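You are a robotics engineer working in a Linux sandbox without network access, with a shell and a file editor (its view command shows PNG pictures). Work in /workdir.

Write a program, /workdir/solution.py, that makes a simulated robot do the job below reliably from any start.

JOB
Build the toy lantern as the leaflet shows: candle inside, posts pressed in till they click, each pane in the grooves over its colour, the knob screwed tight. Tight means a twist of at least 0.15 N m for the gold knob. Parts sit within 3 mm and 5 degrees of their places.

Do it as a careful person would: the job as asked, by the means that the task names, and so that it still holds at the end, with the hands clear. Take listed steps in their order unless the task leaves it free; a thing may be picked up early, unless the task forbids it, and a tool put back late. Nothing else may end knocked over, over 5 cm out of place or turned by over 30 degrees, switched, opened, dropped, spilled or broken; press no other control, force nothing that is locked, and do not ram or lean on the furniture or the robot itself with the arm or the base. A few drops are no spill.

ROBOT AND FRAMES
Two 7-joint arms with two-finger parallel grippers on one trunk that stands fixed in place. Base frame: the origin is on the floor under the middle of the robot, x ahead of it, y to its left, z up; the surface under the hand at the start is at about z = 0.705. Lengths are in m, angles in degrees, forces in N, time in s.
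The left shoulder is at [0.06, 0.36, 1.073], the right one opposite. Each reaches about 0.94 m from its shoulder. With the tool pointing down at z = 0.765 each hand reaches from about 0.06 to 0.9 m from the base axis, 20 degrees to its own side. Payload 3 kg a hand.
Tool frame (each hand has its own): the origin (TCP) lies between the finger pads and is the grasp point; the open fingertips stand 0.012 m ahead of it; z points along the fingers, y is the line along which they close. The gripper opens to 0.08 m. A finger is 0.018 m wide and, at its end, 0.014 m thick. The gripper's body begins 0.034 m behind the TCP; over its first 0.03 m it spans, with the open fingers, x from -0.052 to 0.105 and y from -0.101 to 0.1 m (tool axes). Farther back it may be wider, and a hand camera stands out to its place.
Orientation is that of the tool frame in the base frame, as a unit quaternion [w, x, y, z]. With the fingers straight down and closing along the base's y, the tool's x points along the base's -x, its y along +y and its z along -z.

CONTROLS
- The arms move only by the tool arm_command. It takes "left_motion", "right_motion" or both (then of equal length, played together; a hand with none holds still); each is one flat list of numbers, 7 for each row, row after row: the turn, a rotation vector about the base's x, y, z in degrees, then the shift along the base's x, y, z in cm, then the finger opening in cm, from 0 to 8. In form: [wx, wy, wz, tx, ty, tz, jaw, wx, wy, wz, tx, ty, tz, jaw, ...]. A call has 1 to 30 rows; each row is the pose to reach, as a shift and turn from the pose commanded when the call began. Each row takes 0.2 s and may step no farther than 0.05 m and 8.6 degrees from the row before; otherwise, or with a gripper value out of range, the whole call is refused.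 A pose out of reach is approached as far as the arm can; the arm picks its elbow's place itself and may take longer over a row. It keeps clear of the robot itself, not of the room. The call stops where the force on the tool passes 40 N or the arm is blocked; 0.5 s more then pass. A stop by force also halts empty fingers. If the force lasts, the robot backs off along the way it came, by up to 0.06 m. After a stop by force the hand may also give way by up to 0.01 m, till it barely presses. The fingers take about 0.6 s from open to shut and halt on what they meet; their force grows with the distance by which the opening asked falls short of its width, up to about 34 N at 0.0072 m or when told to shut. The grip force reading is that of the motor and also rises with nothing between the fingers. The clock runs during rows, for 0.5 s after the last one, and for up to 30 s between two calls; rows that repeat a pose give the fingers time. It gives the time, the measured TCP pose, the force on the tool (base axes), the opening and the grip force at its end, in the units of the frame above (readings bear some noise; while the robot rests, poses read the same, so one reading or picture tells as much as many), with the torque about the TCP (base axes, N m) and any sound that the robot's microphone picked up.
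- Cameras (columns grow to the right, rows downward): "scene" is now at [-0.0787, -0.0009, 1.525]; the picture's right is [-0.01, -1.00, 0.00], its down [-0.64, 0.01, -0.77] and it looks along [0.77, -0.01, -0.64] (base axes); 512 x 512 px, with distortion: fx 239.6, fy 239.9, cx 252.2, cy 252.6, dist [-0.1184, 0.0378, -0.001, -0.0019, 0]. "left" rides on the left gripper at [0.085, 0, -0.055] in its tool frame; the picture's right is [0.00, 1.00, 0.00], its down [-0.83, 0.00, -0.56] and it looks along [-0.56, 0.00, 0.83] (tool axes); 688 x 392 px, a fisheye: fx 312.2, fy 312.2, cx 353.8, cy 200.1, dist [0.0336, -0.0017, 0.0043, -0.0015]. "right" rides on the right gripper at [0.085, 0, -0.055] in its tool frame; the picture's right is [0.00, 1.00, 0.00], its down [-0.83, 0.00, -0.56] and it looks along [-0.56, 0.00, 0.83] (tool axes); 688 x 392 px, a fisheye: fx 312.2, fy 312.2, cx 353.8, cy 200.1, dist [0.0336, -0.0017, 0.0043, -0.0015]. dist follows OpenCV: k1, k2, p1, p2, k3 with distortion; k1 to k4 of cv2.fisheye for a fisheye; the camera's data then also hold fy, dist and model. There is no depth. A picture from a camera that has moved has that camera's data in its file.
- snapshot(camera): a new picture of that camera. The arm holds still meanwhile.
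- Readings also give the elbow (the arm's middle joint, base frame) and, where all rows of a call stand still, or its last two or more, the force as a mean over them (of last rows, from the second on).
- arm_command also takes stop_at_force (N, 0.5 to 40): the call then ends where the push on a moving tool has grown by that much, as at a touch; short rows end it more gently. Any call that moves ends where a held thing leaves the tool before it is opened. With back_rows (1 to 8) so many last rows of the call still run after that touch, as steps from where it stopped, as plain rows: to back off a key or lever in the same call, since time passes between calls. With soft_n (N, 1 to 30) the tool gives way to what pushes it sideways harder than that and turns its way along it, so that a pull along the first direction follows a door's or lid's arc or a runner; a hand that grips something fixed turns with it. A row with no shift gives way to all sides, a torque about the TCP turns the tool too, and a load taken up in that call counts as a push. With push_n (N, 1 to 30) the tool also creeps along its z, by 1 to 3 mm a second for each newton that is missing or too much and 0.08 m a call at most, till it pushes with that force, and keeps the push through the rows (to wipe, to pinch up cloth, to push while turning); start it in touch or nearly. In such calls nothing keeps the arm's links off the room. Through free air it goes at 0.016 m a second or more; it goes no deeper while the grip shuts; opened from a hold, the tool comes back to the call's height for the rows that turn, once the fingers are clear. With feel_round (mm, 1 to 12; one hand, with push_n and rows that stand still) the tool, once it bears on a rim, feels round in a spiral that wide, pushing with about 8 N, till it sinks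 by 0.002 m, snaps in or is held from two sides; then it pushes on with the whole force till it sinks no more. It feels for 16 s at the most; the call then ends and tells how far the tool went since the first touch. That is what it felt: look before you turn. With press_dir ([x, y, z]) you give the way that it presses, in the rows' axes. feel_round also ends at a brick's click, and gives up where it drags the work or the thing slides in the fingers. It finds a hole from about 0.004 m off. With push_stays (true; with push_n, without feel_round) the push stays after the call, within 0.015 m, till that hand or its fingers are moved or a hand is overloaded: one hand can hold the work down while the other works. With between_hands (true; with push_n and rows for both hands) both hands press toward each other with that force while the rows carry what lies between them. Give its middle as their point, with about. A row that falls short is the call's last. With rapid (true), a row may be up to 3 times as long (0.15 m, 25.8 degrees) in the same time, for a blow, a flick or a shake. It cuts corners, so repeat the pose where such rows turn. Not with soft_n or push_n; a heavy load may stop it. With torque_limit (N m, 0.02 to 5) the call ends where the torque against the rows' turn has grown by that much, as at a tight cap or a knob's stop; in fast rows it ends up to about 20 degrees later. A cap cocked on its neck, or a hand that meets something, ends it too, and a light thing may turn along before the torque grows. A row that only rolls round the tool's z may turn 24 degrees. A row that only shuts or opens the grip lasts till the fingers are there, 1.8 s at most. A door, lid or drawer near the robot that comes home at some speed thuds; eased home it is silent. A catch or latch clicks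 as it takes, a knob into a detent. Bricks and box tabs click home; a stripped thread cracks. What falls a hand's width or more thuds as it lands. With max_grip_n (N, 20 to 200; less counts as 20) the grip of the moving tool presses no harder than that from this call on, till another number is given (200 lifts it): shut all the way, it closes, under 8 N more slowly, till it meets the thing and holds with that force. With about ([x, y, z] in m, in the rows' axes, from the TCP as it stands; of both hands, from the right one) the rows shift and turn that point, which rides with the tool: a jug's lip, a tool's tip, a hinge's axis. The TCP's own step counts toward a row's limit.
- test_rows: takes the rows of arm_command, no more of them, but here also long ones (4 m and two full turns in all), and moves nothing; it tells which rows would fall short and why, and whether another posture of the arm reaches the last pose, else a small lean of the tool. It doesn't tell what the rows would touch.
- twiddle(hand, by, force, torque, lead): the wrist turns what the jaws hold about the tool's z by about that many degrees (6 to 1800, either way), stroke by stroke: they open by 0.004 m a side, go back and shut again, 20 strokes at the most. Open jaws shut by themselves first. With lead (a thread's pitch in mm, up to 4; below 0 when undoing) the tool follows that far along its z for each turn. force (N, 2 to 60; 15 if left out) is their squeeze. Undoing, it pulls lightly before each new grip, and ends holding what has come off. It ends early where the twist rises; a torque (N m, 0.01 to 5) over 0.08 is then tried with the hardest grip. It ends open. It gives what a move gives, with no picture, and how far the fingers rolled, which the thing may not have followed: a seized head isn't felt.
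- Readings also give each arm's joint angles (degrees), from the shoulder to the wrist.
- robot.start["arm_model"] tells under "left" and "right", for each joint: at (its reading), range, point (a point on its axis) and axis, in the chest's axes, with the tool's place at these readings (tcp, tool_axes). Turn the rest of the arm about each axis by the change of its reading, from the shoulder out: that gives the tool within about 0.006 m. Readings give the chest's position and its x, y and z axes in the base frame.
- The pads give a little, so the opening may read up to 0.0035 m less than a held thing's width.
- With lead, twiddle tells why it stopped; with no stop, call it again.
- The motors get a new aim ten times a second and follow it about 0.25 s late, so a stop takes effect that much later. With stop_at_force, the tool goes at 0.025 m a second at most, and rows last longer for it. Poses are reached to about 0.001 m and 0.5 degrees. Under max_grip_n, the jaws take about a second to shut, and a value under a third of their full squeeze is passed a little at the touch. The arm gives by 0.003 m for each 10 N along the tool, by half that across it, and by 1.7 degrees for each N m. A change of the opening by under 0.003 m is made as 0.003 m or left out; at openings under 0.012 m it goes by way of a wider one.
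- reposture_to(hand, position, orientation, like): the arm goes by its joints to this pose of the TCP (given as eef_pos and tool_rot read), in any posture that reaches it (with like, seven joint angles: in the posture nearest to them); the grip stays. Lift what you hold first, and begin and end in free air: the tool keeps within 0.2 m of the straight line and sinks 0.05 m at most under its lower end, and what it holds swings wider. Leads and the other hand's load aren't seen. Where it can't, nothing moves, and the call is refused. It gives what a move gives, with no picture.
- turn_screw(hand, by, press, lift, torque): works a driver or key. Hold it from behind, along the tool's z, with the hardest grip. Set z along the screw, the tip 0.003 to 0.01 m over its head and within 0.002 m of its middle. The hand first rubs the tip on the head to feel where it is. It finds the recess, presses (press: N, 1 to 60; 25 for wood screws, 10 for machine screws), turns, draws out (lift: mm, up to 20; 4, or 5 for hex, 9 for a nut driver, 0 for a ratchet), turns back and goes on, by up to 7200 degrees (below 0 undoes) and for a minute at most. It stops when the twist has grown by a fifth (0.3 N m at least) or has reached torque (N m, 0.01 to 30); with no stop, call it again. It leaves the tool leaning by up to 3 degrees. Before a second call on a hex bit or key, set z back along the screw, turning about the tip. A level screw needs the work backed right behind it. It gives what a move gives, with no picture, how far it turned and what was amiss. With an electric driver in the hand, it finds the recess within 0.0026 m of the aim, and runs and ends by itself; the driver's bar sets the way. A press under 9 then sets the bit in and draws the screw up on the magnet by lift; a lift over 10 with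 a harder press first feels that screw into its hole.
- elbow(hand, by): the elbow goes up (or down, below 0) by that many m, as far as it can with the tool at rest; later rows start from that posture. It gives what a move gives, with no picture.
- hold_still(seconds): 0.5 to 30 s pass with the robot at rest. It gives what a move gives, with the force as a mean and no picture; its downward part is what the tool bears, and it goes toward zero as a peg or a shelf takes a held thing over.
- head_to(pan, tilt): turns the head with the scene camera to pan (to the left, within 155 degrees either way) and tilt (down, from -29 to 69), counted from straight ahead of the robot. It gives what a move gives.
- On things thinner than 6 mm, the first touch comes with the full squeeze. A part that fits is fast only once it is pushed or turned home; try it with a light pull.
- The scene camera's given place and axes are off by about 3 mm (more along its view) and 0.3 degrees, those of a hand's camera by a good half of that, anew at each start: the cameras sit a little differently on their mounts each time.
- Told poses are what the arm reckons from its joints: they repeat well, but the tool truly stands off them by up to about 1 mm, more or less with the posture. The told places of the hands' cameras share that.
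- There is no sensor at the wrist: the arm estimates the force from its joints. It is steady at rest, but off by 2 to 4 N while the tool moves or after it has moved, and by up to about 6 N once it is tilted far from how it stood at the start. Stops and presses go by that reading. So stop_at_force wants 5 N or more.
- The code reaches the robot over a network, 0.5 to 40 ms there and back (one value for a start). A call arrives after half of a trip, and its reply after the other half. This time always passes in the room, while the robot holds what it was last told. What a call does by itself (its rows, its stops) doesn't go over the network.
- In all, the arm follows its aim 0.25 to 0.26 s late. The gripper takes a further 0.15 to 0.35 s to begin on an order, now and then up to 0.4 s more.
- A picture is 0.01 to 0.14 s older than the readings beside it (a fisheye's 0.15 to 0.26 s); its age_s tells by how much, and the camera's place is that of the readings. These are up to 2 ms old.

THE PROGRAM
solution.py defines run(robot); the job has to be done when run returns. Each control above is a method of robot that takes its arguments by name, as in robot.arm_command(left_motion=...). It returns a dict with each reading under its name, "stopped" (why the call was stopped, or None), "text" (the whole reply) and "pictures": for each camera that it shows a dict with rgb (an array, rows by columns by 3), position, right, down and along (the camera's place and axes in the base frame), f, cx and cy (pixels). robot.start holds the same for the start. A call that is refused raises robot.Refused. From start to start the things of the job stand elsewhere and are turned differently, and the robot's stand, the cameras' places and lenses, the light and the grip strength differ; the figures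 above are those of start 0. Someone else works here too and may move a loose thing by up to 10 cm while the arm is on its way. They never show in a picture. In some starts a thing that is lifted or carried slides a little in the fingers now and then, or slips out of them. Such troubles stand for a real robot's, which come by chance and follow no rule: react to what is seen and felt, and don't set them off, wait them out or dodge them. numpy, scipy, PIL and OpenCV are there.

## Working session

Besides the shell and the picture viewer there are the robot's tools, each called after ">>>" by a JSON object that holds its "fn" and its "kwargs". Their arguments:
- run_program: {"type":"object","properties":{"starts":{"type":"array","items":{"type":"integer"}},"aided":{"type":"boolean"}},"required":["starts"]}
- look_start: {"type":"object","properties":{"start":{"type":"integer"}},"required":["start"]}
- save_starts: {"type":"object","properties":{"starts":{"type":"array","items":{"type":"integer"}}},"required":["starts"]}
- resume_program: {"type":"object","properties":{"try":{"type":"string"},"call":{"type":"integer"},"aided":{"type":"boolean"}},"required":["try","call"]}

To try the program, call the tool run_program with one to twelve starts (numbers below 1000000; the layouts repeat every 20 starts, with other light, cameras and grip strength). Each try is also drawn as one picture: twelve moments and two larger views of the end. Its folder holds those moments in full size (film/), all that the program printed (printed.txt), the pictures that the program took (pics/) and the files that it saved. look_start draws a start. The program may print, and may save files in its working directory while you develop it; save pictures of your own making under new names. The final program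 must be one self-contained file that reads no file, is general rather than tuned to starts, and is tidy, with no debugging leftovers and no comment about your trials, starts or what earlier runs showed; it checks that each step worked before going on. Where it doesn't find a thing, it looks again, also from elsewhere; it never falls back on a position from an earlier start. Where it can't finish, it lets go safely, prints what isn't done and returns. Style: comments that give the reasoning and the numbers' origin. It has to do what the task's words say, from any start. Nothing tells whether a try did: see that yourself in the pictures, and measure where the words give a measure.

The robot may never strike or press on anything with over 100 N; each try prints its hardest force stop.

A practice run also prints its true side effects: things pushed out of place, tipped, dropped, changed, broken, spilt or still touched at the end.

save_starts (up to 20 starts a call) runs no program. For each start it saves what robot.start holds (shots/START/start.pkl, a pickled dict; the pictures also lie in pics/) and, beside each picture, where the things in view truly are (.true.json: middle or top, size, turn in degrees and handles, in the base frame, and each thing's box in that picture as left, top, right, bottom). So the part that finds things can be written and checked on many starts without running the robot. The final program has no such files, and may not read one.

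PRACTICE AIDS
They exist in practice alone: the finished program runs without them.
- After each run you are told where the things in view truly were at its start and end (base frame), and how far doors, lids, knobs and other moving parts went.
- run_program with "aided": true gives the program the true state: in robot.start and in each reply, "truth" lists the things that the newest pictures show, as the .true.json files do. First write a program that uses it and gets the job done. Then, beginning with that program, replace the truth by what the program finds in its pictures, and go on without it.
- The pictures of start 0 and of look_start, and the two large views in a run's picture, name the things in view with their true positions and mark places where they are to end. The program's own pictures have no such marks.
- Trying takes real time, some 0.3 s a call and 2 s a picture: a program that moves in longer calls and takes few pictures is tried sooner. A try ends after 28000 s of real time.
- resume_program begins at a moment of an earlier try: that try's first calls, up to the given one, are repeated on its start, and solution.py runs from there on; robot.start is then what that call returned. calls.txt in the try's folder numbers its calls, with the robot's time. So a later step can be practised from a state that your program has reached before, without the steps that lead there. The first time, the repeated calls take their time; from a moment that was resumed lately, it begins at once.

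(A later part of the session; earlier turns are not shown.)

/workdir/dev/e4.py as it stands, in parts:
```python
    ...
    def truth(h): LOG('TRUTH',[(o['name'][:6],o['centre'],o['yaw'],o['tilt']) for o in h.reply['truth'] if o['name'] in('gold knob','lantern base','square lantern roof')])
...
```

>>> {"fn": "run_program", "kwargs": {"starts": [530,531,532,533,534,535,536,537,538,539], "aided": true}}

```text
start 530: the program ran to its end; ended at 682 s after 481 calls; force stops 0; side effects: none; picture: runs/046_start530/film.png
truly, at the start (base frame, m): lantern base middle [0.648, 0.028, 0.72], turned -163.0 degrees; toy candle middle [0.526, 0.502, 0.729], turned -174.0 degrees; red picture pane middle [0.682, -0.21, 0.759], turned -90.0 degrees; yellow picture pane middle [0.622, -0.21, 0.759], turned -90.0 degrees; yellow picture pane middle [0.502, -0.21, 0.759], turned -90.0 degrees; red picture pane middle [0.562, -0.21, 0.759], turned -90.0 degrees; square lantern roof middle [0.534, -0.352, 0.758], turned -90.0 degrees; green lantern bead middle [0.591, 0.488, 0.713], turned 19.0 degrees; round lantern roof middle [0.677, -0.337, 0.724], turned -49.0 degrees; lantern post middle [0.646, 0.376, 0.774], turned -88.0 degrees; lantern post middle [0.648, 0.316, 0.774], turned -88.0 degrees; lantern post middle [0.65, 0.256, 0.774], turned -88.0 degrees; lantern post middle [0.652, 0.196, 0.774], turned -88.0 degrees; gold knob middle [0.48, 0.363, 0.721], turned -130.0 degrees; tray of lantern posts middle [0.589, 0.284, 0.715], turned -88.0 degrees; tray of lantern panes middle [0.59, -0.29, 0.716], turned -90.0 degrees
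truly, at the end (base frame, m): lantern base middle [0.65, 0.028, 0.72], turned -166.0 degrees; yellow picture pane middle [0.609, 0.019, 0.778], turned -76.0 degrees; red picture pane middle [0.661, -0.012, 0.778], turned -166.0 degrees; square lantern roof middle [0.651, 0.029, 0.878], turned -76.0 degrees; green lantern bead middle [0.651, 0.029, 0.879], turned 19.0 degrees; round lantern roof middle [0.651, 0.029, 0.901], turned -64.0 degrees; lantern post middle [0.62, -0.022, 0.777], turned 14.0 degrees; lantern post middle [0.701, -0.002, 0.777], turned 14.0 degrees; lantern post middle [0.6, 0.059, 0.777], turned -76.0 degrees; gold knob middle [0.651, 0.029, 0.926], turned -112.0 degrees; tray of lantern panes middle [0.59, -0.29, 0.716], turned -90.0 degrees; tray of lantern posts middle [0.589, 0.284, 0.715], turned -88.0 degrees; glockenspiel mallet middle [0.712, -0.57, 0.713], turned -90.0 degrees; middle birch drawer middle [0.581, -0.378, 0.591], slid to 0.0 (shut 0.0, open 0.304)
truly, parts that move: left birch drawer slides from 0 (shut) to 304 (open) mm: 0 at the start, 0 to 0 on the way, 0 at the end; top grey drawer slides from 0 (shut) to 296 (open) mm: 0 at the start, 0 to 0 on the way, 0 at the end; middle birch drawer slides from 0 (shut) to 304 (open) mm: 0 at the start, 0 to 0 on the way, 0 at the end
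The lantern is built and its knob is tight.

start 531: the program ran to its end; ended at 716 s after 489 calls; force stops 0; side effects: none; picture: runs/046_start531/film.png
truly, at the start (base frame, m): lantern base middle [0.611, -0.083, 0.72], turned -41.0 degrees; toy candle middle [0.464, -0.131, 0.729], turned -28.0 degrees; red picture pane middle [0.632, -0.31, 0.759], turned -90.0 degrees; yellow picture pane middle [0.572, -0.31, 0.759], turned -90.0 degrees; yellow picture pane middle [0.452, -0.31, 0.759], turned -90.0 degrees; red picture pane middle [0.512, -0.31, 0.759], turned -90.0 degrees; square lantern roof middle [0.484, -0.452, 0.758], turned -90.0 degrees; green lantern bead middle [0.551, 0.299, 0.718], turned 146.0 degrees; round lantern roof middle [0.62, -0.445, 0.724], turned -90.0 degrees; lantern post middle [0.605, 0.28, 0.774], turned -90.0 degrees; lantern post middle [0.605, 0.22, 0.774], turned -90.0 degrees; lantern post middle [0.605, 0.16, 0.774], turned -90.0 degrees; lantern post middle [0.605, 0.1, 0.774], turned -90.0 degrees; gold knob middle [0.381, 0.264, 0.716], turned -23.0 degrees; tray of lantern panes middle [0.54, -0.39, 0.716], turned -90.0 degrees; blue stacking ring middle [0.735, -0.27, 0.714], turned -90.0 degrees
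truly, at the end (base frame, m): lantern base middle [0.611, -0.085, 0.72], turned -40.0 degrees; yellow picture pane middle [0.579, -0.058, 0.778], turned -130.0 degrees; red picture pane middle [0.584, -0.117, 0.778], turned 140.0 degrees; square lantern roof middle [0.61, -0.085, 0.878], turned -40.0 degrees; round lantern roof middle [0.611, -0.084, 0.901], turned -92.0 degrees; lantern post middle [0.552, -0.09, 0.777], turned -40.0 degrees; lantern post middle [0.616, -0.144, 0.777], turned -40.0 degrees; lantern post middle [0.606, -0.026, 0.777], turned -129.0 degrees; gold knob middle [0.61, -0.085, 0.926], turned -14.0 degrees; tray of lantern panes middle [0.541, -0.39, 0.716], turned -90.0 degrees; tray of lantern posts middle [0.545, 0.19, 0.715], turned -90.0 degrees; blue cylinder block middle [0.758, -0.393, 0.724], turned -73.0 degrees; green hexagon block middle [0.758, -0.499, 0.724], turned -39.0 degrees; yellow triangle block middle [0.785, -0.443, 0.724], turned -56.0 degrees; blue stacking ring middle [0.735, -0.27, 0.714], turned -90.0 degrees; middle birch drawer middle [0.531, -0.478, 0.591], slid to 0.0 (shut 0.0, open 0.304)
truly, parts that move: left birch drawer slides from 0 (shut) to 304 (open) mm: 0 at the start, 0 to 0 on the way, 0 at the end; top grey drawer slides from 0 (shut) to 296 (open) mm: 0 at the start, 0 to 0 on the way, 0 at the end; middle birch drawer slides from 0 (shut) to 304 (open) mm: 0 at the start, 0 to 0 on the way, 0 at the end
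The lantern is built and its knob is tight.

start 532: the program ran to its end; ended at 674 s after 487 calls; force stops 0; side effects: none; picture: runs/046_start532/film.png
truly, at the start (base frame, m): lantern base middle [0.688, -0.02, 0.72], turned 163.0 degrees; toy candle middle [0.622, 0.166, 0.734], turned 21.0 degrees; red picture pane middle [0.732, -0.26, 0.759], turned -90.0 degrees; yellow picture pane middle [0.672, -0.26, 0.759], turned -90.0 degrees; yellow picture pane middle [0.552, -0.26, 0.759], turned -90.0 degrees; red picture pane middle [0.612, -0.26, 0.759], turned -90.0 degrees; square lantern roof middle [0.584, -0.402, 0.758], turned -90.0 degrees; green lantern bead middle [0.567, -0.049, 0.713], turned -143.0 degrees; round lantern roof middle [0.715, -0.406, 0.724], turned -153.0 degrees; lantern post middle [0.709, 0.319, 0.774], turned -94.0 degrees; lantern post middle [0.704, 0.26, 0.774], turned -94.0 degrees; lantern post middle [0.7, 0.2, 0.774], turned -94.0 degrees; lantern post middle [0.695, 0.14, 0.774], turned -94.0 degrees; gold knob middle [0.529, 0.231, 0.721], turned -100.0 degrees; tray of lantern posts middle [0.642, 0.234, 0.715], turned -94.0 degrees; tray of lantern panes middle [0.64, -0.34, 0.716], turned -90.0 degrees
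truly, at the end (base frame, m): lantern base middle [0.689, -0.018, 0.72], turned 161.0 degrees; yellow picture pane middle [0.65, -0.004, 0.778], turned -109.0 degrees; red picture pane middle [0.675, -0.057, 0.778], turned 160.0 degrees; square lantern roof middle [0.689, -0.017, 0.878], turned -109.0 degrees; green lantern bead middle [0.689, -0.018, 0.879], turned -133.0 degrees; round lantern roof middle [0.689, -0.017, 0.901], turned -158.0 degrees; lantern post middle [0.636, -0.043, 0.777], turned -20.0 degrees; lantern post middle [0.715, -0.071, 0.777], turned -109.0 degrees; lantern post middle [0.664, 0.036, 0.777], turned -109.0 degrees; gold knob middle [0.689, -0.017, 0.926], turned -71.0 degrees; tray of lantern panes middle [0.641, -0.34, 0.716], turned -90.0 degrees; tray of lantern posts middle [0.643, 0.234, 0.715], turned -95.0 degrees
truly, parts that move: left birch drawer slides from 0 (shut) to 304 (open) mm: 0 at the start, 0 to 0 on the way, 0 at the end; middle birch drawer slides from 0 (shut) to 304 (open) mm: 0 at the start, 0 to 0 on the way, 0 at the end; top grey drawer slides from 0 (shut) to 296 (open) mm: 0 at the start, 0 to 0 on the way, 0 at the end
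The lantern is built and its knob is tight.

start 533: the program ran to its end; ended at 263 s after 169 calls; force stops 0; side effects: none; picture: runs/046_start533/film.png
truly, at the start (base frame, m): lantern base middle [0.706, -0.01, 0.72], turned 65.0 degrees; toy candle middle [0.474, 0.184, 0.729], turned -95.0 degrees; red picture pane middle [0.732, -0.21, 0.759], turned -90.0 degrees; yellow picture pane middle [0.672, -0.21, 0.759], turned -90.0 degrees; yellow picture pane middle [0.552, -0.21, 0.759], turned -90.0 degrees; red picture pane middle [0.612, -0.21, 0.759], turned -90.0 degrees; square lantern roof middle [0.584, -0.352, 0.758], turned -90.0 degrees; green lantern bead middle [0.638, 0.219, 0.718], turned -48.0 degrees; round lantern roof middle [0.72, -0.345, 0.724], turned -90.0 degrees; lantern post middle [0.705, 0.38, 0.774], turned -90.0 degrees; lantern post middle [0.705, 0.32, 0.774], turned -90.0 degrees; lantern post middle [0.705, 0.26, 0.774], turned -90.0 degrees; lantern post middle [0.705, 0.2, 0.774], turned -90.0 degrees; gold knob middle [0.502, 0.004, 0.716], turned 107.0 degrees; tray of lantern posts middle [0.645, 0.29, 0.715], turned -90.0 degrees; tray of lantern panes middle [0.64, -0.29, 0.716], turned -90.0 degrees
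truly, at the end (base frame, m): lantern base middle [0.705, -0.008, 0.72], turned 66.0 degrees; toy candle middle [0.706, -0.008, 0.753], turned -120.0 degrees; red picture pane middle [0.732, -0.21, 0.759], turned -90.0 degrees; yellow picture pane middle [0.672, -0.21, 0.759], turned -90.0 degrees; yellow picture pane middle [0.552, -0.21, 0.759], turned -90.0 degrees; red picture pane middle [0.612, -0.21, 0.759], turned -90.0 degrees; square lantern roof middle [0.584, -0.352, 0.758], turned -90.0 degrees; green lantern bead middle [0.638, 0.219, 0.718], turned -48.0 degrees; round lantern roof middle [0.72, -0.345, 0.724], turned -90.0 degrees; lantern post middle [0.726, -0.063, 0.777], turned -25.0 degrees; lantern post middle [0.761, 0.013, 0.777], turned -25.0 degrees; lantern post middle [0.704, 0.268, 0.735], turned 109.0 degrees; lantern post middle [0.705, 0.19, 0.775], turned -90.0 degrees; gold knob middle [0.502, 0.004, 0.716], turned 107.0 degrees; tray of lantern panes middle [0.64, -0.29, 0.716], turned -90.0 degrees; tray of lantern posts middle [0.645, 0.29, 0.715], turned -90.0 degrees
truly, parts that move: left birch drawer slides from 0 (shut) to 304 (open) mm: 0 at the start, 0 to 0 on the way, 0 at the end; top grey drawer slides from 0 (shut) to 296 (open) mm: 0 at the start, 0 to 0 on the way, 0 at the end
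Not finished: 38 is not a number from 1 to 30. Not built in: post, post, red pane, red pane, yellow pane, yellow pane, square roof, bead, round roof, knob.
The post is put back.

start 534: the program ran to its end; ended at 799 s after 536 calls; force stops 0; side effects: none; picture: runs/046_start534/film.png
truly, at the start (base frame, m): lantern base middle [0.619, -0.115, 0.72], turned 138.0 degrees; toy candle middle [0.476, -0.083, 0.729], turned 37.0 degrees; red picture pane middle [0.632, -0.31, 0.759], turned -90.0 degrees; yellow picture pane middle [0.572, -0.31, 0.759], turned -90.0 degrees; yellow picture pane middle [0.452, -0.31, 0.759], turned -90.0 degrees; red picture pane middle [0.512, -0.31, 0.759], turned -90.0 degrees; square lantern roof middle [0.484, -0.452, 0.758], turned -90.0 degrees; green lantern bead middle [0.433, 0.206, 0.718], turned 100.0 degrees; round lantern roof middle [0.62, -0.445, 0.724], turned -90.0 degrees; lantern post middle [0.613, 0.243, 0.774], turned -96.0 degrees; lantern post middle [0.607, 0.183, 0.774], turned -96.0 degrees; lantern post middle [0.601, 0.124, 0.774], turned -96.0 degrees; lantern post middle [0.594, 0.064, 0.774], turned -96.0 degrees; gold knob middle [0.539, 0.254, 0.721], turned -40.0 degrees; lantern leaflet middle [0.859, 0.068, 0.838], turned -88.0 degrees; tray of lantern posts middle [0.544, 0.16, 0.715], turned -96.0 degrees
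truly, at the end (base frame, m): lantern base middle [0.62, -0.118, 0.72], turned 142.0 degrees; yellow picture pane middle [0.587, -0.092, 0.778], turned -128.0 degrees; red picture pane middle [0.594, -0.151, 0.778], turned 142.0 degrees; square lantern roof middle [0.62, -0.117, 0.878], turned -38.0 degrees; round lantern roof middle [0.619, -0.117, 0.901], turned -90.0 degrees; lantern post middle [0.561, -0.125, 0.777], turned -38.0 degrees; lantern post middle [0.613, -0.059, 0.777], turned -128.0 degrees; lantern post middle [0.627, -0.177, 0.777], turned -128.0 degrees; gold knob middle [0.62, -0.117, 0.926], turned 29.0 degrees; tray of lantern panes middle [0.54, -0.39, 0.716], turned -90.0 degrees; tray of lantern posts middle [0.544, 0.16, 0.715], turned -96.0 degrees; blue cylinder block middle [0.758, -0.393, 0.724], turned -73.0 degrees; green hexagon block middle [0.758, -0.499, 0.724], turned -39.0 degrees; yellow triangle block middle [0.785, -0.443, 0.724], turned -56.0 degrees; middle birch drawer middle [0.531, -0.478, 0.591], slid to 0.0 (shut 0.0, open 0.304); blue stacking ring middle [0.735, -0.27, 0.714], turned -90.0 degrees
truly, parts that move: left birch drawer slides from 0 (shut) to 304 (open) mm: 0 at the start, 0 to 0 on the way, 0 at the end; top grey drawer slides from 0 (shut) to 296 (open) mm: 0 at the start, 0 to 0 on the way, 0 at the end; middle birch drawer slides from 0 (shut) to 304 (open) mm: 0 at the start, 0 to 0 on the way, 0 at the end
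There is no room to grip the bead: it is drawn clear.
Looking for the bead again.
The lantern is built and its knob is tight.

start 535: the program ran to its end; ended at 1168 s after 699 calls; force stops 0; side effects: none; picture: runs/046_start535/film.png
truly, at the start (base frame, m): lantern base middle [0.505, -0.109, 0.72], turned -35.0 degrees; toy candle middle [0.349, -0.131, 0.729], turned -10.0 degrees; red picture pane middle [0.582, -0.31, 0.759], turned -90.0 degrees; yellow picture pane middle [0.522, -0.31, 0.759], turned -90.0 degrees; yellow picture pane middle [0.402, -0.31, 0.759], turned -90.0 degrees; red picture pane middle [0.462, -0.31, 0.759], turned -90.0 degrees; square lantern roof middle [0.434, -0.452, 0.758], turned -90.0 degrees; green lantern bead middle [0.373, 0.369, 0.713], turned 128.0 degrees; round lantern roof middle [0.57, -0.445, 0.724], turned -90.0 degrees; lantern post middle [0.542, 0.257, 0.774], turned -86.0 degrees; lantern post middle [0.546, 0.197, 0.774], turned -86.0 degrees; lantern post middle [0.551, 0.137, 0.774], turned -86.0 degrees; lantern post middle [0.555, 0.077, 0.774], turned -86.0 degrees; gold knob middle [0.408, 0.185, 0.721], turned -20.0 degrees; lantern leaflet middle [0.799, 0.088, 0.838], turned -100.0 degrees; tray of lantern posts middle [0.489, 0.163, 0.715], turned -86.0 degrees
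truly, at the end (base frame, m): lantern base middle [0.505, -0.111, 0.72], turned -35.0 degrees; toy candle middle [0.505, -0.112, 0.753], turned -15.0 degrees; red picture pane middle [0.529, -0.077, 0.778], turned 145.0 degrees; yellow picture pane middle [0.54, -0.136, 0.778], turned -125.0 degrees; yellow picture pane middle [0.458, -0.353, 0.725], turned -90.0 degrees; red picture pane middle [0.481, -0.146, 0.778], turned 145.0 degrees; square lantern roof middle [0.434, -0.452, 0.758], turned -90.0 degrees; green lantern bead middle [0.373, 0.369, 0.713], turned 128.0 degrees; round lantern roof middle [0.57, -0.445, 0.724], turned -90.0 degrees; lantern post middle [0.447, -0.122, 0.777], turned -35.0 degrees; lantern post middle [0.515, -0.17, 0.777], turned -35.0 degrees; lantern post middle [0.563, -0.101, 0.777], turned -35.0 degrees; lantern post middle [0.494, -0.053, 0.777], turned -125.0 degrees; gold knob middle [0.408, 0.185, 0.721], turned -19.0 degrees; tray of lantern panes middle [0.49, -0.39, 0.716], turned -90.0 degrees; blue cylinder block middle [0.708, -0.393, 0.724], turned -73.0 degrees
truly, parts that move: shape sorter lid turns from 0 (shut) to 115 (open) degrees: -0 at the start, -0 to -0 on the way, -0 at the end; left birch drawer slides from 0 (shut) to 304 (open) mm: 0 at the start, 0 to 0 on the way, 0 at the end; top grey drawer slides from 0 (shut) to 296 (open) mm: 0 at the start, 0 to 0 on the way, 0 at the end; middle birch drawer slides from 0 (shut) to 304 (open) mm: 0 at the start, 0 to 0 on the way, 0 at the end
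The yellow pane slipped out of the fingers.
The yellow pane is not seen in its place: looking for it.
There is no room to grip the yellow pane: it is drawn clear.
Looking for the yellow pane again.
There is no room to grip the yellow pane: it is drawn clear.
Looking for the yellow pane again.
Looking for the yellow pane again.
Looking for the yellow pane again.
Looking for the yellow pane again.
Looking for the yellow pane again.
Looking for the yellow pane again.
Looking for the yellow pane again.
Looking for the yellow pane again.
Looking for the yellow pane again.
Looking for the yellow pane again.
Looking for the yellow pane again.
Looking for the yellow pane again.
Looking for the yellow pane again.
Not finished: no yellow pane could be found and picked up. Not built in: yellow pane, square roof, bead, round roof, knob.

start 536: the program ran to its end; ended at 771 s after 526 calls; force stops 0; side effects: none; picture: runs/046_start536/film.png
truly, at the start (base frame, m): lantern base middle [0.489, 0.038, 0.72], turned 100.0 degrees; toy candle middle [0.427, 0.42, 0.734], turned -61.0 degrees; red picture pane middle [0.532, -0.16, 0.759], turned -90.0 degrees; yellow picture pane middle [0.472, -0.16, 0.759], turned -90.0 degrees; yellow picture pane middle [0.352, -0.16, 0.759], turned -90.0 degrees; red picture pane middle [0.412, -0.16, 0.759], turned -90.0 degrees; square lantern roof middle [0.384, -0.302, 0.758], turned -90.0 degrees; green lantern bead middle [0.329, 0.441, 0.718], turned 60.0 degrees; round lantern roof middle [0.503, -0.317, 0.724], turned 88.0 degrees; lantern post middle [0.505, 0.43, 0.774], turned -90.0 degrees; lantern post middle [0.505, 0.37, 0.774], turned -90.0 degrees; lantern post middle [0.505, 0.31,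 0.774], turned -90.0 degrees; lantern post middle [0.505, 0.25, 0.774], turned -90.0 degrees; gold knob middle [0.339, 0.071, 0.716], turned -163.0 degrees; tray of lantern panes middle [0.44, -0.24, 0.716], turned -90.0 degrees; blue stacking ring middle [0.635, -0.12, 0.714], turned -90.0 degrees
truly, at the end (base frame, m): lantern base middle [0.487, 0.035, 0.72], turned 98.0 degrees; yellow picture pane middle [0.493, -0.007, 0.778], turned -172.0 degrees; red picture pane middle [0.445, 0.029, 0.778], turned -82.0 degrees; square lantern roof middle [0.486, 0.035, 0.878], turned -81.0 degrees; green lantern bead middle [0.487, 0.034, 0.879], turned 38.0 degrees; round lantern roof middle [0.487, 0.034, 0.901], turned 89.0 degrees; lantern post middle [0.439, 0.07, 0.777], turned 8.0 degrees; lantern post middle [0.451, -0.013, 0.777], turned 8.0 degrees; lantern post middle [0.534, -0.001, 0.777], turned 8.0 degrees; gold knob middle [0.486, 0.035, 0.926], turned -121.0 degrees; tray of lantern posts middle [0.445, 0.34, 0.715], turned -90.0 degrees; glockenspiel mallet middle [0.562, -0.52, 0.713], turned -90.0 degrees; green hexagon block middle [0.658, -0.349, 0.724], turned -39.0 degrees; tray of lantern panes middle [0.44, -0.24, 0.716], turned -90.0 degrees; toy glockenspiel middle [0.65, -0.52, 0.718], turned -90.0 degrees; yellow triangle block middle [0.685, -0.293, 0.724], turned -56.0 degrees
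truly, parts that move: shape sorter lid turns from 0 (shut) to 115 (open) degrees: -0 at the start, -0 to -0 on the way, -0 at the end; left birch drawer slides from 0 (shut) to 304 (open) mm: 0 at the start, 0 to 0 on the way, 0 at the end; top grey drawer slides from 0 (shut) to 296 (open) mm: 0 at the start, 0 to 0 on the way, 0 at the end; middle birch drawer slides from 0 (shut) to 304 (open) mm: 0 at the start, 0 to 0 on the way, 0 at the end
The round roof slipped out of the fingers.
The round roof is not seen in its place: looking for it.
The lantern is built and its knob is tight.

start 537: the program ran to its end; ended at 974 s after 641 calls; force stops 1, the hardest at 40 N; side effects: none; picture: runs/046_start537/film.png
truly, at the start (base frame, m): lantern base middle [0.606, -0.069, 0.72], turned 123.0 degrees; toy candle middle [0.528, 0.167, 0.734], turned 19.0 degrees; red picture pane middle [0.633, -0.253, 0.759], turned -93.0 degrees; yellow picture pane middle [0.573, -0.251, 0.759], turned -93.0 degrees; yellow picture pane middle [0.453, -0.245, 0.759], turned -93.0 degrees; red picture pane middle [0.513, -0.248, 0.759], turned -93.0 degrees; square lantern roof middle [0.479, -0.389, 0.758], turned -93.0 degrees; green lantern bead middle [0.43, 0.115, 0.718], turned 108.0 degrees; round lantern roof middle [0.623, -0.36, 0.724], turned -109.0 degrees; lantern post middle [0.608, 0.322, 0.774], turned -93.0 degrees; lantern post middle [0.605, 0.262, 0.774], turned -93.0 degrees; lantern post middle [0.602, 0.202, 0.774], turned -93.0 degrees; lantern post middle [0.598, 0.142, 0.774], turned -93.0 degrees; gold knob middle [0.43, 0.309, 0.721], turned -167.0 degrees; tray of lantern posts middle [0.543, 0.235, 0.715],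 turned -93.0 degrees; tray of lantern panes middle [0.538, -0.329, 0.716], turned -93.0 degrees
truly, at the end (base frame, m): lantern base middle [0.598, -0.05, 0.72], turned 134.0 degrees; yellow picture pane middle [0.569, -0.02, 0.778], turned -136.0 degrees; yellow picture pane middle [0.626, -0.08, 0.778], turned -136.0 degrees; red picture pane middle [0.568, -0.079, 0.778], turned 134.0 degrees; square lantern roof middle [0.598, -0.05, 0.878], turned -46.0 degrees; round lantern roof middle [0.598, -0.049, 0.901], turned -111.0 degrees; lantern post middle [0.538, -0.049, 0.777], turned -46.0 degrees; lantern post middle [0.597, -0.109, 0.777], turned -46.0 degrees; lantern post middle [0.657, -0.051, 0.777], turned -47.0 degrees; lantern post middle [0.599, 0.009, 0.777], turned -136.0 degrees; gold knob middle [0.598, -0.05, 0.926], turned -149.0 degrees; tray of lantern panes middle [0.538, -0.329, 0.716], turned -93.0 degrees; tray of lantern posts middle [0.544, 0.235, 0.715], turned -93.0 degrees; green hexagon block middle [0.758, -0.449, 0.724], turned -39.0 degrees; blue cylinder block middle [0.758, -0.343, 0.724], turned -73.0 degrees; glockenspiel mallet middle [0.662, -0.62, 0.713], turned -90.0 degrees
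truly, parts that move: left birch drawer slides from 0 (shut) to 304 (open) mm: 0 at the start, 0 to 0 on the way, 0 at the end; top grey drawer slides from 0 (shut) to 296 (open) mm: 0 at the start, 0 to 0 on the way, 0 at the end; middle birch drawer slides from 0 (shut) to 304 (open) mm: 0 at the start, 0 to 0 on the way, 0 at the end
The red pane is put back.
There is no room to grip the bead: it is drawn clear.
Looking for the bead again.
There is no room to grip the knob: it is drawn clear.
Looking for the knob again.
The lantern is built and its knob is tight.

start 538: the program ran to its end; ended at 731 s after 492 calls; force stops 0; side effects: none; picture: runs/046_start538/film.png
truly, at the start (base frame, m): lantern base middle [0.618, -0.101, 0.72], turned 105.0 degrees; toy candle middle [0.507, 0.155, 0.734], turned -32.0 degrees; red picture pane middle [0.682, -0.31, 0.759], turned -90.0 degrees; yellow picture pane middle [0.622, -0.31, 0.759], turned -90.0 degrees; yellow picture pane middle [0.502, -0.31, 0.759], turned -90.0 degrees; red picture pane middle [0.562, -0.31, 0.759], turned -90.0 degrees; square lantern roof middle [0.534, -0.452, 0.758], turned -90.0 degrees; green lantern bead middle [0.507, -0.163, 0.713], turned 27.0 degrees; round lantern roof middle [0.655, -0.418, 0.724], turned 93.0 degrees; lantern post middle [0.655, 0.28, 0.774], turned -90.0 degrees; lantern post middle [0.655, 0.22, 0.774], turned -90.0 degrees; lantern post middle [0.655, 0.16, 0.774], turned -90.0 degrees; lantern post middle [0.655, 0.1, 0.774], turned -90.0 degrees; gold knob middle [0.436, 0.204, 0.716], turned 91.0 degrees; tray of lantern posts middle [0.595, 0.19, 0.715], turned -90.0 degrees; tray of lantern panes middle [0.59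, -0.39, 0.716], turned -90.0 degrees
truly, at the end (base frame, m): lantern base middle [0.622, -0.102, 0.72], turned 109.0 degrees; yellow picture pane middle [0.635, -0.141, 0.778], turned -161.0 degrees; yellow picture pane middle [0.608, -0.062, 0.778], turned -161.0 degrees; red picture pane middle [0.582, -0.116, 0.778], turned -71.0 degrees; square lantern roof middle [0.621, -0.103, 0.878], turned -71.0 degrees; round lantern roof middle [0.621, -0.102, 0.901], turned 101.0 degrees; lantern post middle [0.568, -0.076, 0.777], turned 19.0 degrees; lantern post middle [0.596, -0.155, 0.777], turned 19.0 degrees; lantern post middle [0.647, -0.048, 0.777], turned -71.0 degrees; lantern post middle [0.675, -0.128, 0.777], turned -161.0 degrees; gold knob middle [0.621, -0.103, 0.926], turned 127.0 degrees; tray of lantern panes middle [0.59, -0.39, 0.716], turned -90.0 degrees; tray of lantern posts middle [0.595, 0.19, 0.715], turned -90.0 degrees; middle birch drawer middle [0.581, -0.478, 0.591], slid to 0.0 (shut 0.0, open 0.304)
truly, parts that move: left birch drawer slides from 0 (shut) to 304 (open) mm: 0 at the start, 0 to 0 on the way, 0 at the end; top grey drawer slides from 0 (shut) to 296 (open) mm: 0 at the start, 0 to 0 on the way, 0 at the end; middle birch drawer slides from 0 (shut) to 304 (open) mm: 0 at the start, 0 to 0 on the way, 0 at the end
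The lantern is built and its knob is tight.

start 539: the program ran to its end; ended at 752 s after 526 calls; force stops 0; side effects: none; picture: runs/046_start539/film.png
truly, at the start (base frame, m): lantern base middle [0.716, -0.075, 0.72], turned 7.0 degrees; toy candle middle [0.588, -0.059, 0.729], turned 53.0 degrees; red picture pane middle [0.733, -0.251, 0.759], turned -91.0 degrees; yellow picture pane middle [0.673, -0.25, 0.759], turned -91.0 degrees; yellow picture pane middle [0.553, -0.248, 0.759], turned -91.0 degrees; red picture pane middle [0.613, -0.249, 0.759], turned -91.0 degrees; square lantern roof middle [0.584, -0.39, 0.758], turned -91.0 degrees; green lantern bead middle [0.625, 0.319, 0.718], turned -31.0 degrees; round lantern roof middle [0.72, -0.385, 0.724], turned -91.0 degrees; lantern post middle [0.705, 0.33, 0.774], turned -90.0 degrees; lantern post middle [0.705, 0.27, 0.774], turned -90.0 degrees; lantern post middle [0.705, 0.21, 0.774], turned -90.0 degrees; lantern post middle [0.705, 0.15, 0.774], turned -90.0 degrees; gold knob middle [0.528, 0.176, 0.721], turned 91.0 degrees; tray of lantern posts middle [0.645, 0.24, 0.715], turned -90.0 degrees; tray of lantern panes middle [0.641, -0.329, 0.716], turned -91.0 degrees
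truly, at the end (base frame, m): lantern base middle [0.714, -0.075, 0.72], turned 6.0 degrees; red picture pane middle [0.711, -0.033, 0.778], turned -174.0 degrees; yellow picture pane middle [0.672, -0.079, 0.778], turned -84.0 degrees; red picture pane middle [0.718, -0.117, 0.778], turned -174.0 degrees; square lantern roof middle [0.714, -0.075, 0.878], turned -85.0 degrees; green lantern bead middle [0.715, -0.075, 0.879], turned -25.0 degrees; round lantern roof middle [0.714, -0.075, 0.901], turned -101.0 degrees; lantern post middle [0.677, -0.12, 0.777], turned 6.0 degrees; lantern post middle [0.752, -0.029, 0.777], turned 5.0 degrees; lantern post middle [0.669, -0.037, 0.777], turned -84.0 degrees; lantern post middle [0.76, -0.112, 0.777], turned -84.0 degrees; gold knob middle [0.714, -0.075, 0.926], turned -95.0 degrees; tray of lantern panes middle [0.641, -0.329, 0.716], turned -91.0 degrees; tray of lantern posts middle [0.645, 0.24, 0.715], turned -90.0 degrees
truly, parts that move: left birch drawer slides from 0 (shut) to 304 (open) mm: 0 at the start, 0 to 0 on the way, 0 at the end; top grey drawer slides from 0 (shut) to 296 (open) mm: 0 at the start, 0 to 0 on the way, 0 at the end; middle birch drawer slides from 0 (shut) to 304 (open) mm: 0 at the start, 0 to 0 on the way, 0 at the end
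Looking for the round roof again.
The lantern is built and its knob is tight.
```

```bash
cd /workdir; python3 dev/brief.py 046_start533 | cut -c1-220; grep -n "build_in" runs/046_start533/log.txt | cut -c1-100
```

```text
== 046_start533
candle       0.96 0.97 | [0,0,-2]0 | 0.6
post         0.95 0.93 | [9,0,35]0 | -0.5, FEEL
post         0.94 0.91 | [9,0,35]0 | -0.3, FEEL
post         0.93 0.97 | [0,-1,34]0 [2,0,32]2 [3,0,32]4 [4,0,31]6 [6,0,30]7 [4,0,31]8 | enter False, holds_fast False, FEEL, PUTBACK
31:> build_in candle 
76:> build_in post 
120:> build_in post 
165:> build_in post 
```

View /workdir/runs/046_start533/film.png

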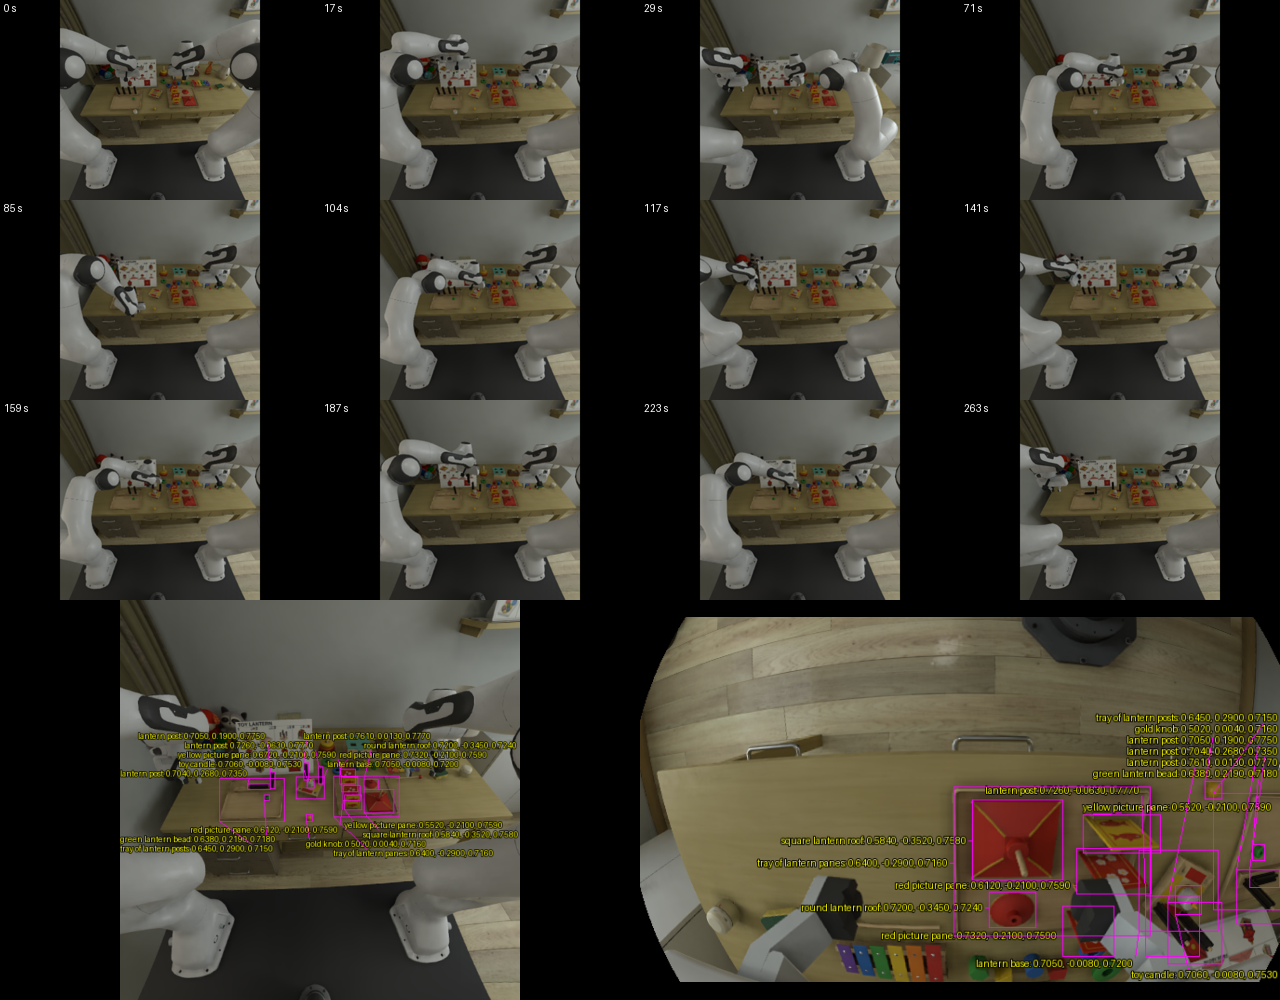

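```bash
cd /workdir && sed -n '165,300p' runs/046_start533/log.txt | cut -c1-230
```

```text
> build_in post 
> fetch post 
> sight left post
    c122 t174 l [705.4 260.1 882.4 -0.2 -0.1 -89.8] F -1.3 -1.0 -0.4 Tz -0.04 w 36.0    G 0.0 E 128 J -26 38 39 102 -30 50 -63
   refine post [30] [704.2 260.4 725.7 0.0 0.0 -90.0] d [-0.3 -0.4 -0.3 0.0 0.0 -0.3] 0.93
   fit sight [30] [704.2 260.4 725.5 0.0 0.0 -90.0] d [0.1 -0.0 -0.2 0.0 0.0 0.0] 0.94
    c125 t175 l [705.5 260.0 882.3 -0.2 -0.1 -89.8] F -1.3 -1.1 -0.4 Tz -0.05 w 36.0    G 0.1 E 128 J -26 38 39 102 -30 50 -62
    c126 t177 l [703.2 260.1 860.4 0.3 -0.2 -90.3] F 0.7 -0.6 0.3 Tz 0.16 w 36.0    G 0.1 E 127 J -24 40 37 103 -32 48 -62
   refine post [30, 31] [704.4 260.4 725.6 0.0 0.0 -90.0] d [-0.0 0.1 -0.1 0.0 0.0 -0.0] 0.97
   fit sight [31] [704.4 260.3 725.5 0.0 0.0 -90.1] d [0.1 0.1 -0.1 0.0 0.0 -0.1] 0.96
< sight True 
> grip left post
    c128 t178 l [705.2 260.4 856.1 0.2 0.4 -90.3] F -0.1 -0.1 0.9 Tz 0.17 w 36.0    G 0.0 E 127 J -24 41 37 102 -32 49 -62
    c129 t181 l [703.8 260.2 807.2 -0.2 -0.0 -89.8] F 0.1 1.3 -0.3 Tz 0.16 w 36.0    G 0.0 E 124 J -22 46 34 102 -35 44 -60
    c130 t182 l [703.8 260.2 807.2 -0.2 -0.0 -89.8] F 0.3 1.2 -0.2 Tz 0.19 w 18.2    G 35.3 E 124 J -22 46 34 102 -35 44 -60
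< grip True 
> lift left 
    c131 t184 l [703.6 260.0 830.7 -0.3 -0.0 -89.8] F -1.0 1.5 -0.5 Tz -0.11 w 18.2   T[0, -1, 34] tilt 0 G 34.9 E 126 J -23 43 35 102 -33 45 -61
> aim left 
    c133 t187 l [685.5 48.7 967.5 0.2 0.3 -25.0] F 0.0 2.0 0.5 Tz 0.07 w 18.2   T[0, 0, 34] tilt 1 G 35.0 E 128 J 0 37 33 87 -22 63 14
   fit see_grip [32] [685.8 48.9 967.1 0.0 -0.1 -24.7] d [0.8 -0.1 0.1 0.1 -0.1 0.1] 1.00
   fit see_grip [32] [685.8 48.9 967.2 0.0 -0.1 -24.7] d [0.8 -0.1 0.1 0.1 -0.1 0.1] 1.00
   fit see_lantern [32] [705.3 -6.8 728.4 0.0 0.0 65.5] d [0.0 0.3 -0.6 0.0 0.0 0.2] 0.90
    c136 t189 l [684.7 49.2 852.6 -0.2 -0.3 -24.4] F -2.0 0.9 -0.3 Tz -0.02 w 18.2   T[0, 0, 34] tilt 0 G 35.0 E 124 J 3 45 28 90 -26 51 16
   fit see_grip [33] [684.4 49.7 852.2 -0.0 0.1 -24.3] d [0.3 0.0 -0.3 -0.1 0.0 -0.0] 0.96
   fit see_grip [33] [684.5 49.6 851.9 -0.1 -0.0 -24.3] d [0.3 0.0 -0.6 -0.0 -0.0 -0.0] 0.95
   fit see_lantern [33] [705.3 -6.7 728.9 -0.0 0.1 65.4] d [0.0 0.1 -0.1 0.1 0.0 -0.1] 0.92
> enter left 
    c138 t192 l [684.5 48.4 826.0 0.3 -0.2 -25.0] F 0.0 0.3 -0.8 Tz 0.12 w 18.2   T[0, -1, 33] tilt 0 G 35.0 E 123 J 4 48 27 90 -27 49 17
    c139 t193 l [683.5 49.4 825.1 -0.3 0.4 -24.4] F 0.2 0.2 -0.6 Tz 0.02 w 18.2   T[0, 0, 33] tilt 1 G 35.2 E 123 J 4 48 27 90 -26 49 17
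    c140 t194 l [683.5 49.3 822.4 -0.3 0.4 -24.4] F 0.3 1.2 1.0 Tz 0.2 w 18.2 row 4 (left hand): TOUCH  T[0, 0, 33] tilt 1 G 35.1 E 123 J 4 48 27 90 -26 49 17
    c141 t211 l [681.2 48.0 821.3 -0.6 -0.7 -25.5] F 3.8 -1.2 7.7 Tz 0.06 w 18.2  ['the left tool went since the first touch: [-0.0027, -0.0011, -0.0008]'] T[2, 0, 32] tilt 2 G 35.1 E 123 J 5 47 26 92 -26 46 16
< enter False 
> holds_fast left 
    c142 t212 l [678.4 48.9 821.4 -0.1 0.2 -24.5] F 1.9 -0.2 2.8 Tz 0.06 w 18.2   T[1, 0, 32] tilt 3 G 34.9 E 123 J 5 47 26 91 -25 48 16
    c143 t214 l [680.9 47.6 827.7 -0.5 -0.7 -25.4] F -0.6 0.6 -1.3 Tz 0.03 w 18.2   T[1, 0, 33] tilt 2 G 35.1 E 124 J 5 47 26 92 -25 47 16
   fit holds_fast [34] [705.5 -7.2 729.1 -0.2 0.0 65.4] d [-0.3 -0.4 -2.8 -0.1 0.1 0.0] 0.91
< holds_fast False 
> aim left 
    c146 t216 l [684.4 49.1 966.7 -0.1 -0.1 -24.8] F -0.9 0.0 1.1 Tz 0.02 w 18.2   T[1, -1, 33] tilt 3 G 35.3 E 129 J 3 35 30 88 -19 61 12
   fit see_grip [35] [682.3 50.1 965.9 0.5 0.5 -24.9] d [-1.7 0.0 -0.7 0.2 0.6 -0.1] 0.97
   fit see_grip [35] [682.4 50.0 965.0 0.4 0.3 -24.9] d [-1.6 0.0 -1.6 0.2 0.5 -0.1] 0.97
   fit see_lantern [35] [705.1 -7.2 728.4 0.0 0.0 65.4] d [-0.5 -0.0 -0.6 0.0 0.0 -0.0] 0.93
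    c149 t218 l [685.6 48.0 853.3 -0.7 -0.5 -25.0] F 0.0 1.4 -1.1 Tz 0.07 w 18.2   T[1, 0, 32] tilt 2 G 35.1 E 124 J 4 45 27 91 -24 50 15
   fit see_grip [36] [685.4 48.3 853.0 0.1 0.2 -24.9] d [0.3 -0.0 -0.2 -0.0 0.2 0.0] 0.96
   fit see_grip [36] [685.5 48.3 852.8 0.1 0.2 -24.8] d [0.3 -0.0 -0.4 -0.0 0.2 0.0] 0.95
   fit see_lantern [36] [705.2 -6.9 729.2 -0.0 0.1 65.5] d [0.3 -0.0 0.2 0.1 0.0 0.1] 0.93
> enter left 
    c151 t220 l [685.6 49.0 826.9 -0.7 -0.6 -24.4] F 1.0 0.2 2.0 Tz 0.2 w 18.2   T[2, 0, 32] tilt 2 G 35.4 E 123 J 5 47 26 90 -25 47 16
    c152 t221 l [685.5 47.7 827.0 -0.1 -1.1 -24.4] F 2.0 0.8 0.5 Tz 0.0 w 18.2   T[1, 0, 32] tilt 2 G 35.0 E 123 J 6 47 25 90 -26 47 17
    c153 t223 l [685.9 49.0 821.3 -0.7 -0.5 -25.0] F 0.1 -0.5 0.5 Tz 0.09 w 18.2 row 6 (left hand): TOUCH  T[1, 0, 32] tilt 2 G 34.6 E 123 J 5 48 25 90 -25 47 16
    c154 t240 l [684.3 46.7 820.7 -0.3 -1.5 -23.4] F 3.8 1.9 10.6 Tz -0.01 w 18.2  ['the left tool went since the first touch: [-0.0019, -0.0015, -0.0007]'] T[3, 0, 32] tilt 3 G 35.1 E 123 J 7 47 23 91 -24 46 17
< enter True 
> press_home left 
    c155 t242 l [684.6 47.0 820.6 -0.4 -1.0 -24.2] F 0.7 -0.4 1.9 Tz 0.0 w 18.2 row 3 (left hand): TOUCH  T[3, 0, 32] tilt 4 G 34.7 E 123 J 7 47 24 91 -24 46 16
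    c156 t244 l [685.4 46.6 820.4 -0.3 -1.0 -24.4] F -1.4 0.8 11.6 Tz 0.05 w 18.2   T[3, 0, 31] tilt 4 G 35.1 E 123 J 7 48 24 90 -24 46 16
    c157 t246 l [687.3 45.9 819.9 -0.4 -1.3 -24.4] F 0.0 1.2 19.5 Tz 0.09 w 18.2   T[4, 0, 31] tilt 6 G 35.2 E 123 J 7 48 23 90 -24 46 16
    c158 t248 l [690.0 44.8 819.5 -0.6 -1.9 -24.4] F 1.8 -0.9 28.8 Tz 0.05 w 18.2   T[6, 0, 30] tilt 7 G 35.5 E 123 J 7 48 23 90 -24 45 16
> clear_away
> put_back left
    c160 t252 l [699.8 262.0 841.0 -0.4 0.4 -89.7] F -0.6 0.1 -0.6 Tz 0.06 w 18.2   T[4, 0, 31] tilt 8 G 35.3 E 127 J -20 40 32 104 -28 45 -64
    c161 t254 l [703.2 260.6 816.5 -0.3 0.0 -90.2] F 0.1 -0.4 -0.5 Tz 0.05 w 18.2 row 8 (left hand): TOUCH  T[5, 0, 30] tilt 8 G 34.6 E 126 J -19 43 30 102 -30 43 -64
> let_go left
    c162 t255 l [703.1 260.2 816.5 -0.9 0.1 -90.2] F -0.7 1.0 0.1 Tz -0.04 w 23.1    G 0.1 E 126 J -19 43 30 102 -29 42 -64
    c163 t256 l [703.1 260.2 816.5 -0.9 0.1 -90.2] F -0.7 1.0 0.1 Tz -0.04 w 36.0    G 0.1 E 126 J -19 43 30 102 -29 42 -64
    c164 t259 l [702.8 260.2 864.2 -0.9 0.1 -90.2] F 1.0 -0.7 -0.2 Tz -0.01 w 36.0    G 0.0 E 128 J -21 38 33 103 -26 46 -66
    c166 t263 l [459.8 420.3 1020.3 -0.3 15.1 -0.3] F 1.4 -0.3 0.2 Tz 0.06 w 36.0    G 0.0 E 140 J -31 -13 22 138 3 70 -12
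    c168 t263 r [459.8 -419.9 1020.3 0.1 14.8 -0.1] F 0.4 -0.5 -0.4 Tz 0.0 w 79.9    G 0.0 E 140 J -8 -13 1 138 -2 69 -7
```

```bash
cd /workdir && python3 - <<'E'
import json
for l in open('runs/046_start533/truth.txt'):
    c,t=json.loads(l)
    if c in (136,138,139,140,141,142,143,149,151,152,153,154,155,156,157,158):
        print(c,[(o[0][-4:],[round(x*1000,1) for x in o[1]],*o[2:]) for o in t if ('post' in o[0] and 'tray' not in o[0] and abs(o[1][1]-0.05)<0.02) or 'base' in o[0]])
E
ls runs/046_start533/pics | tail -12; sed -n 1,200p dev/hooks.py | grep -n "truth" | head -20
```

```text
136 [('base', [706.0, -7.0, 720.0], 65.0, 0), ('post', [685.0, 49.0, 819.0], -24.0, 0)]
138 [('base', [706.0, -7.0, 720.0], 65.0, 0), ('post', [684.0, 48.0, 793.0], -25.0, 0)]
139 [('base', [706.0, -7.0, 720.0], 65.0, 0), ('post', [683.0, 49.0, 792.0], -24.0, 1)]
140 [('base', [706.0, -7.0, 720.0], 65.0, 0), ('post', [683.0, 49.0, 789.0], -24.0, 1)]
141 [('base', [706.0, -7.0, 720.0], 65.0, 0), ('post', [680.0, 48.0, 789.0], -26.0, 2)]
142 [('base', [706.0, -7.0, 720.0], 65.0, 0), ('post', [677.0, 49.0, 789.0], -25.0, 3)]
143 [('base', [706.0, -7.0, 720.0], 65.0, 0), ('post', [680.0, 48.0, 795.0], -25.0, 2)]
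149 [('base', [706.0, -7.0, 720.0], 65.0, 0), ('post', [685.0, 48.0, 821.0], -25.0, 2)]
151 [('base', [706.0, -7.0, 720.0], 65.0, 0), ('post', [684.0, 49.0, 795.0], -24.0, 2)]
152 [('base', [706.0, -7.0, 720.0], 65.0, 0), ('post', [685.0, 48.0, 795.0], -24.0, 2)]
153 [('base', [706.0, -7.0, 720.0], 65.0, 0), ('post', [685.0, 49.0, 789.0], -25.0, 2)]
154 [('base', [705.0, -8.0, 720.0], 66.0, 0), ('post', [682.0, 48.0, 789.0], -23.0, 3)]
155 [('base', [705.0, -8.0, 720.0], 66.0, 0), ('post', [682.0, 48.0, 789.0], -24.0, 4)]
156 [('base', [705.0, -8.0, 720.0], 66.0, 0), ('post', [683.0, 48.0, 789.0], -24.0, 4)]
157 [('base', [705.0, -8.0, 720.0], 66.0, 0), ('post', [684.0, 47.0, 789.0], -24.0, 6)]
158 [('base', [705.0, -8.0, 720.0], 66.0, 0), ('post', [686.0, 47.0, 789.0], -24.0, 7)]
149_left.json
149_left.png
157_left.json
157_left.png
160_left.json
160_left.png
168_left.json
168_left.png
171_left.json
171_left.png
174_left.json
174_left.png
27:            if self.holds and 'truth' in reply:
28:                c = [o for o in reply['truth'] if o['name'] == _TN[self.holds.kind.name]]
33:            if 'truth' in reply:
34:                with open('truth.txt', 'a') as f: f.write(_json.dumps([_state['calls'], [(o['name'], o.get('centre'), o.get('yaw'), o.get('tilt')) for o in reply['truth']]]) + '\n')
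```

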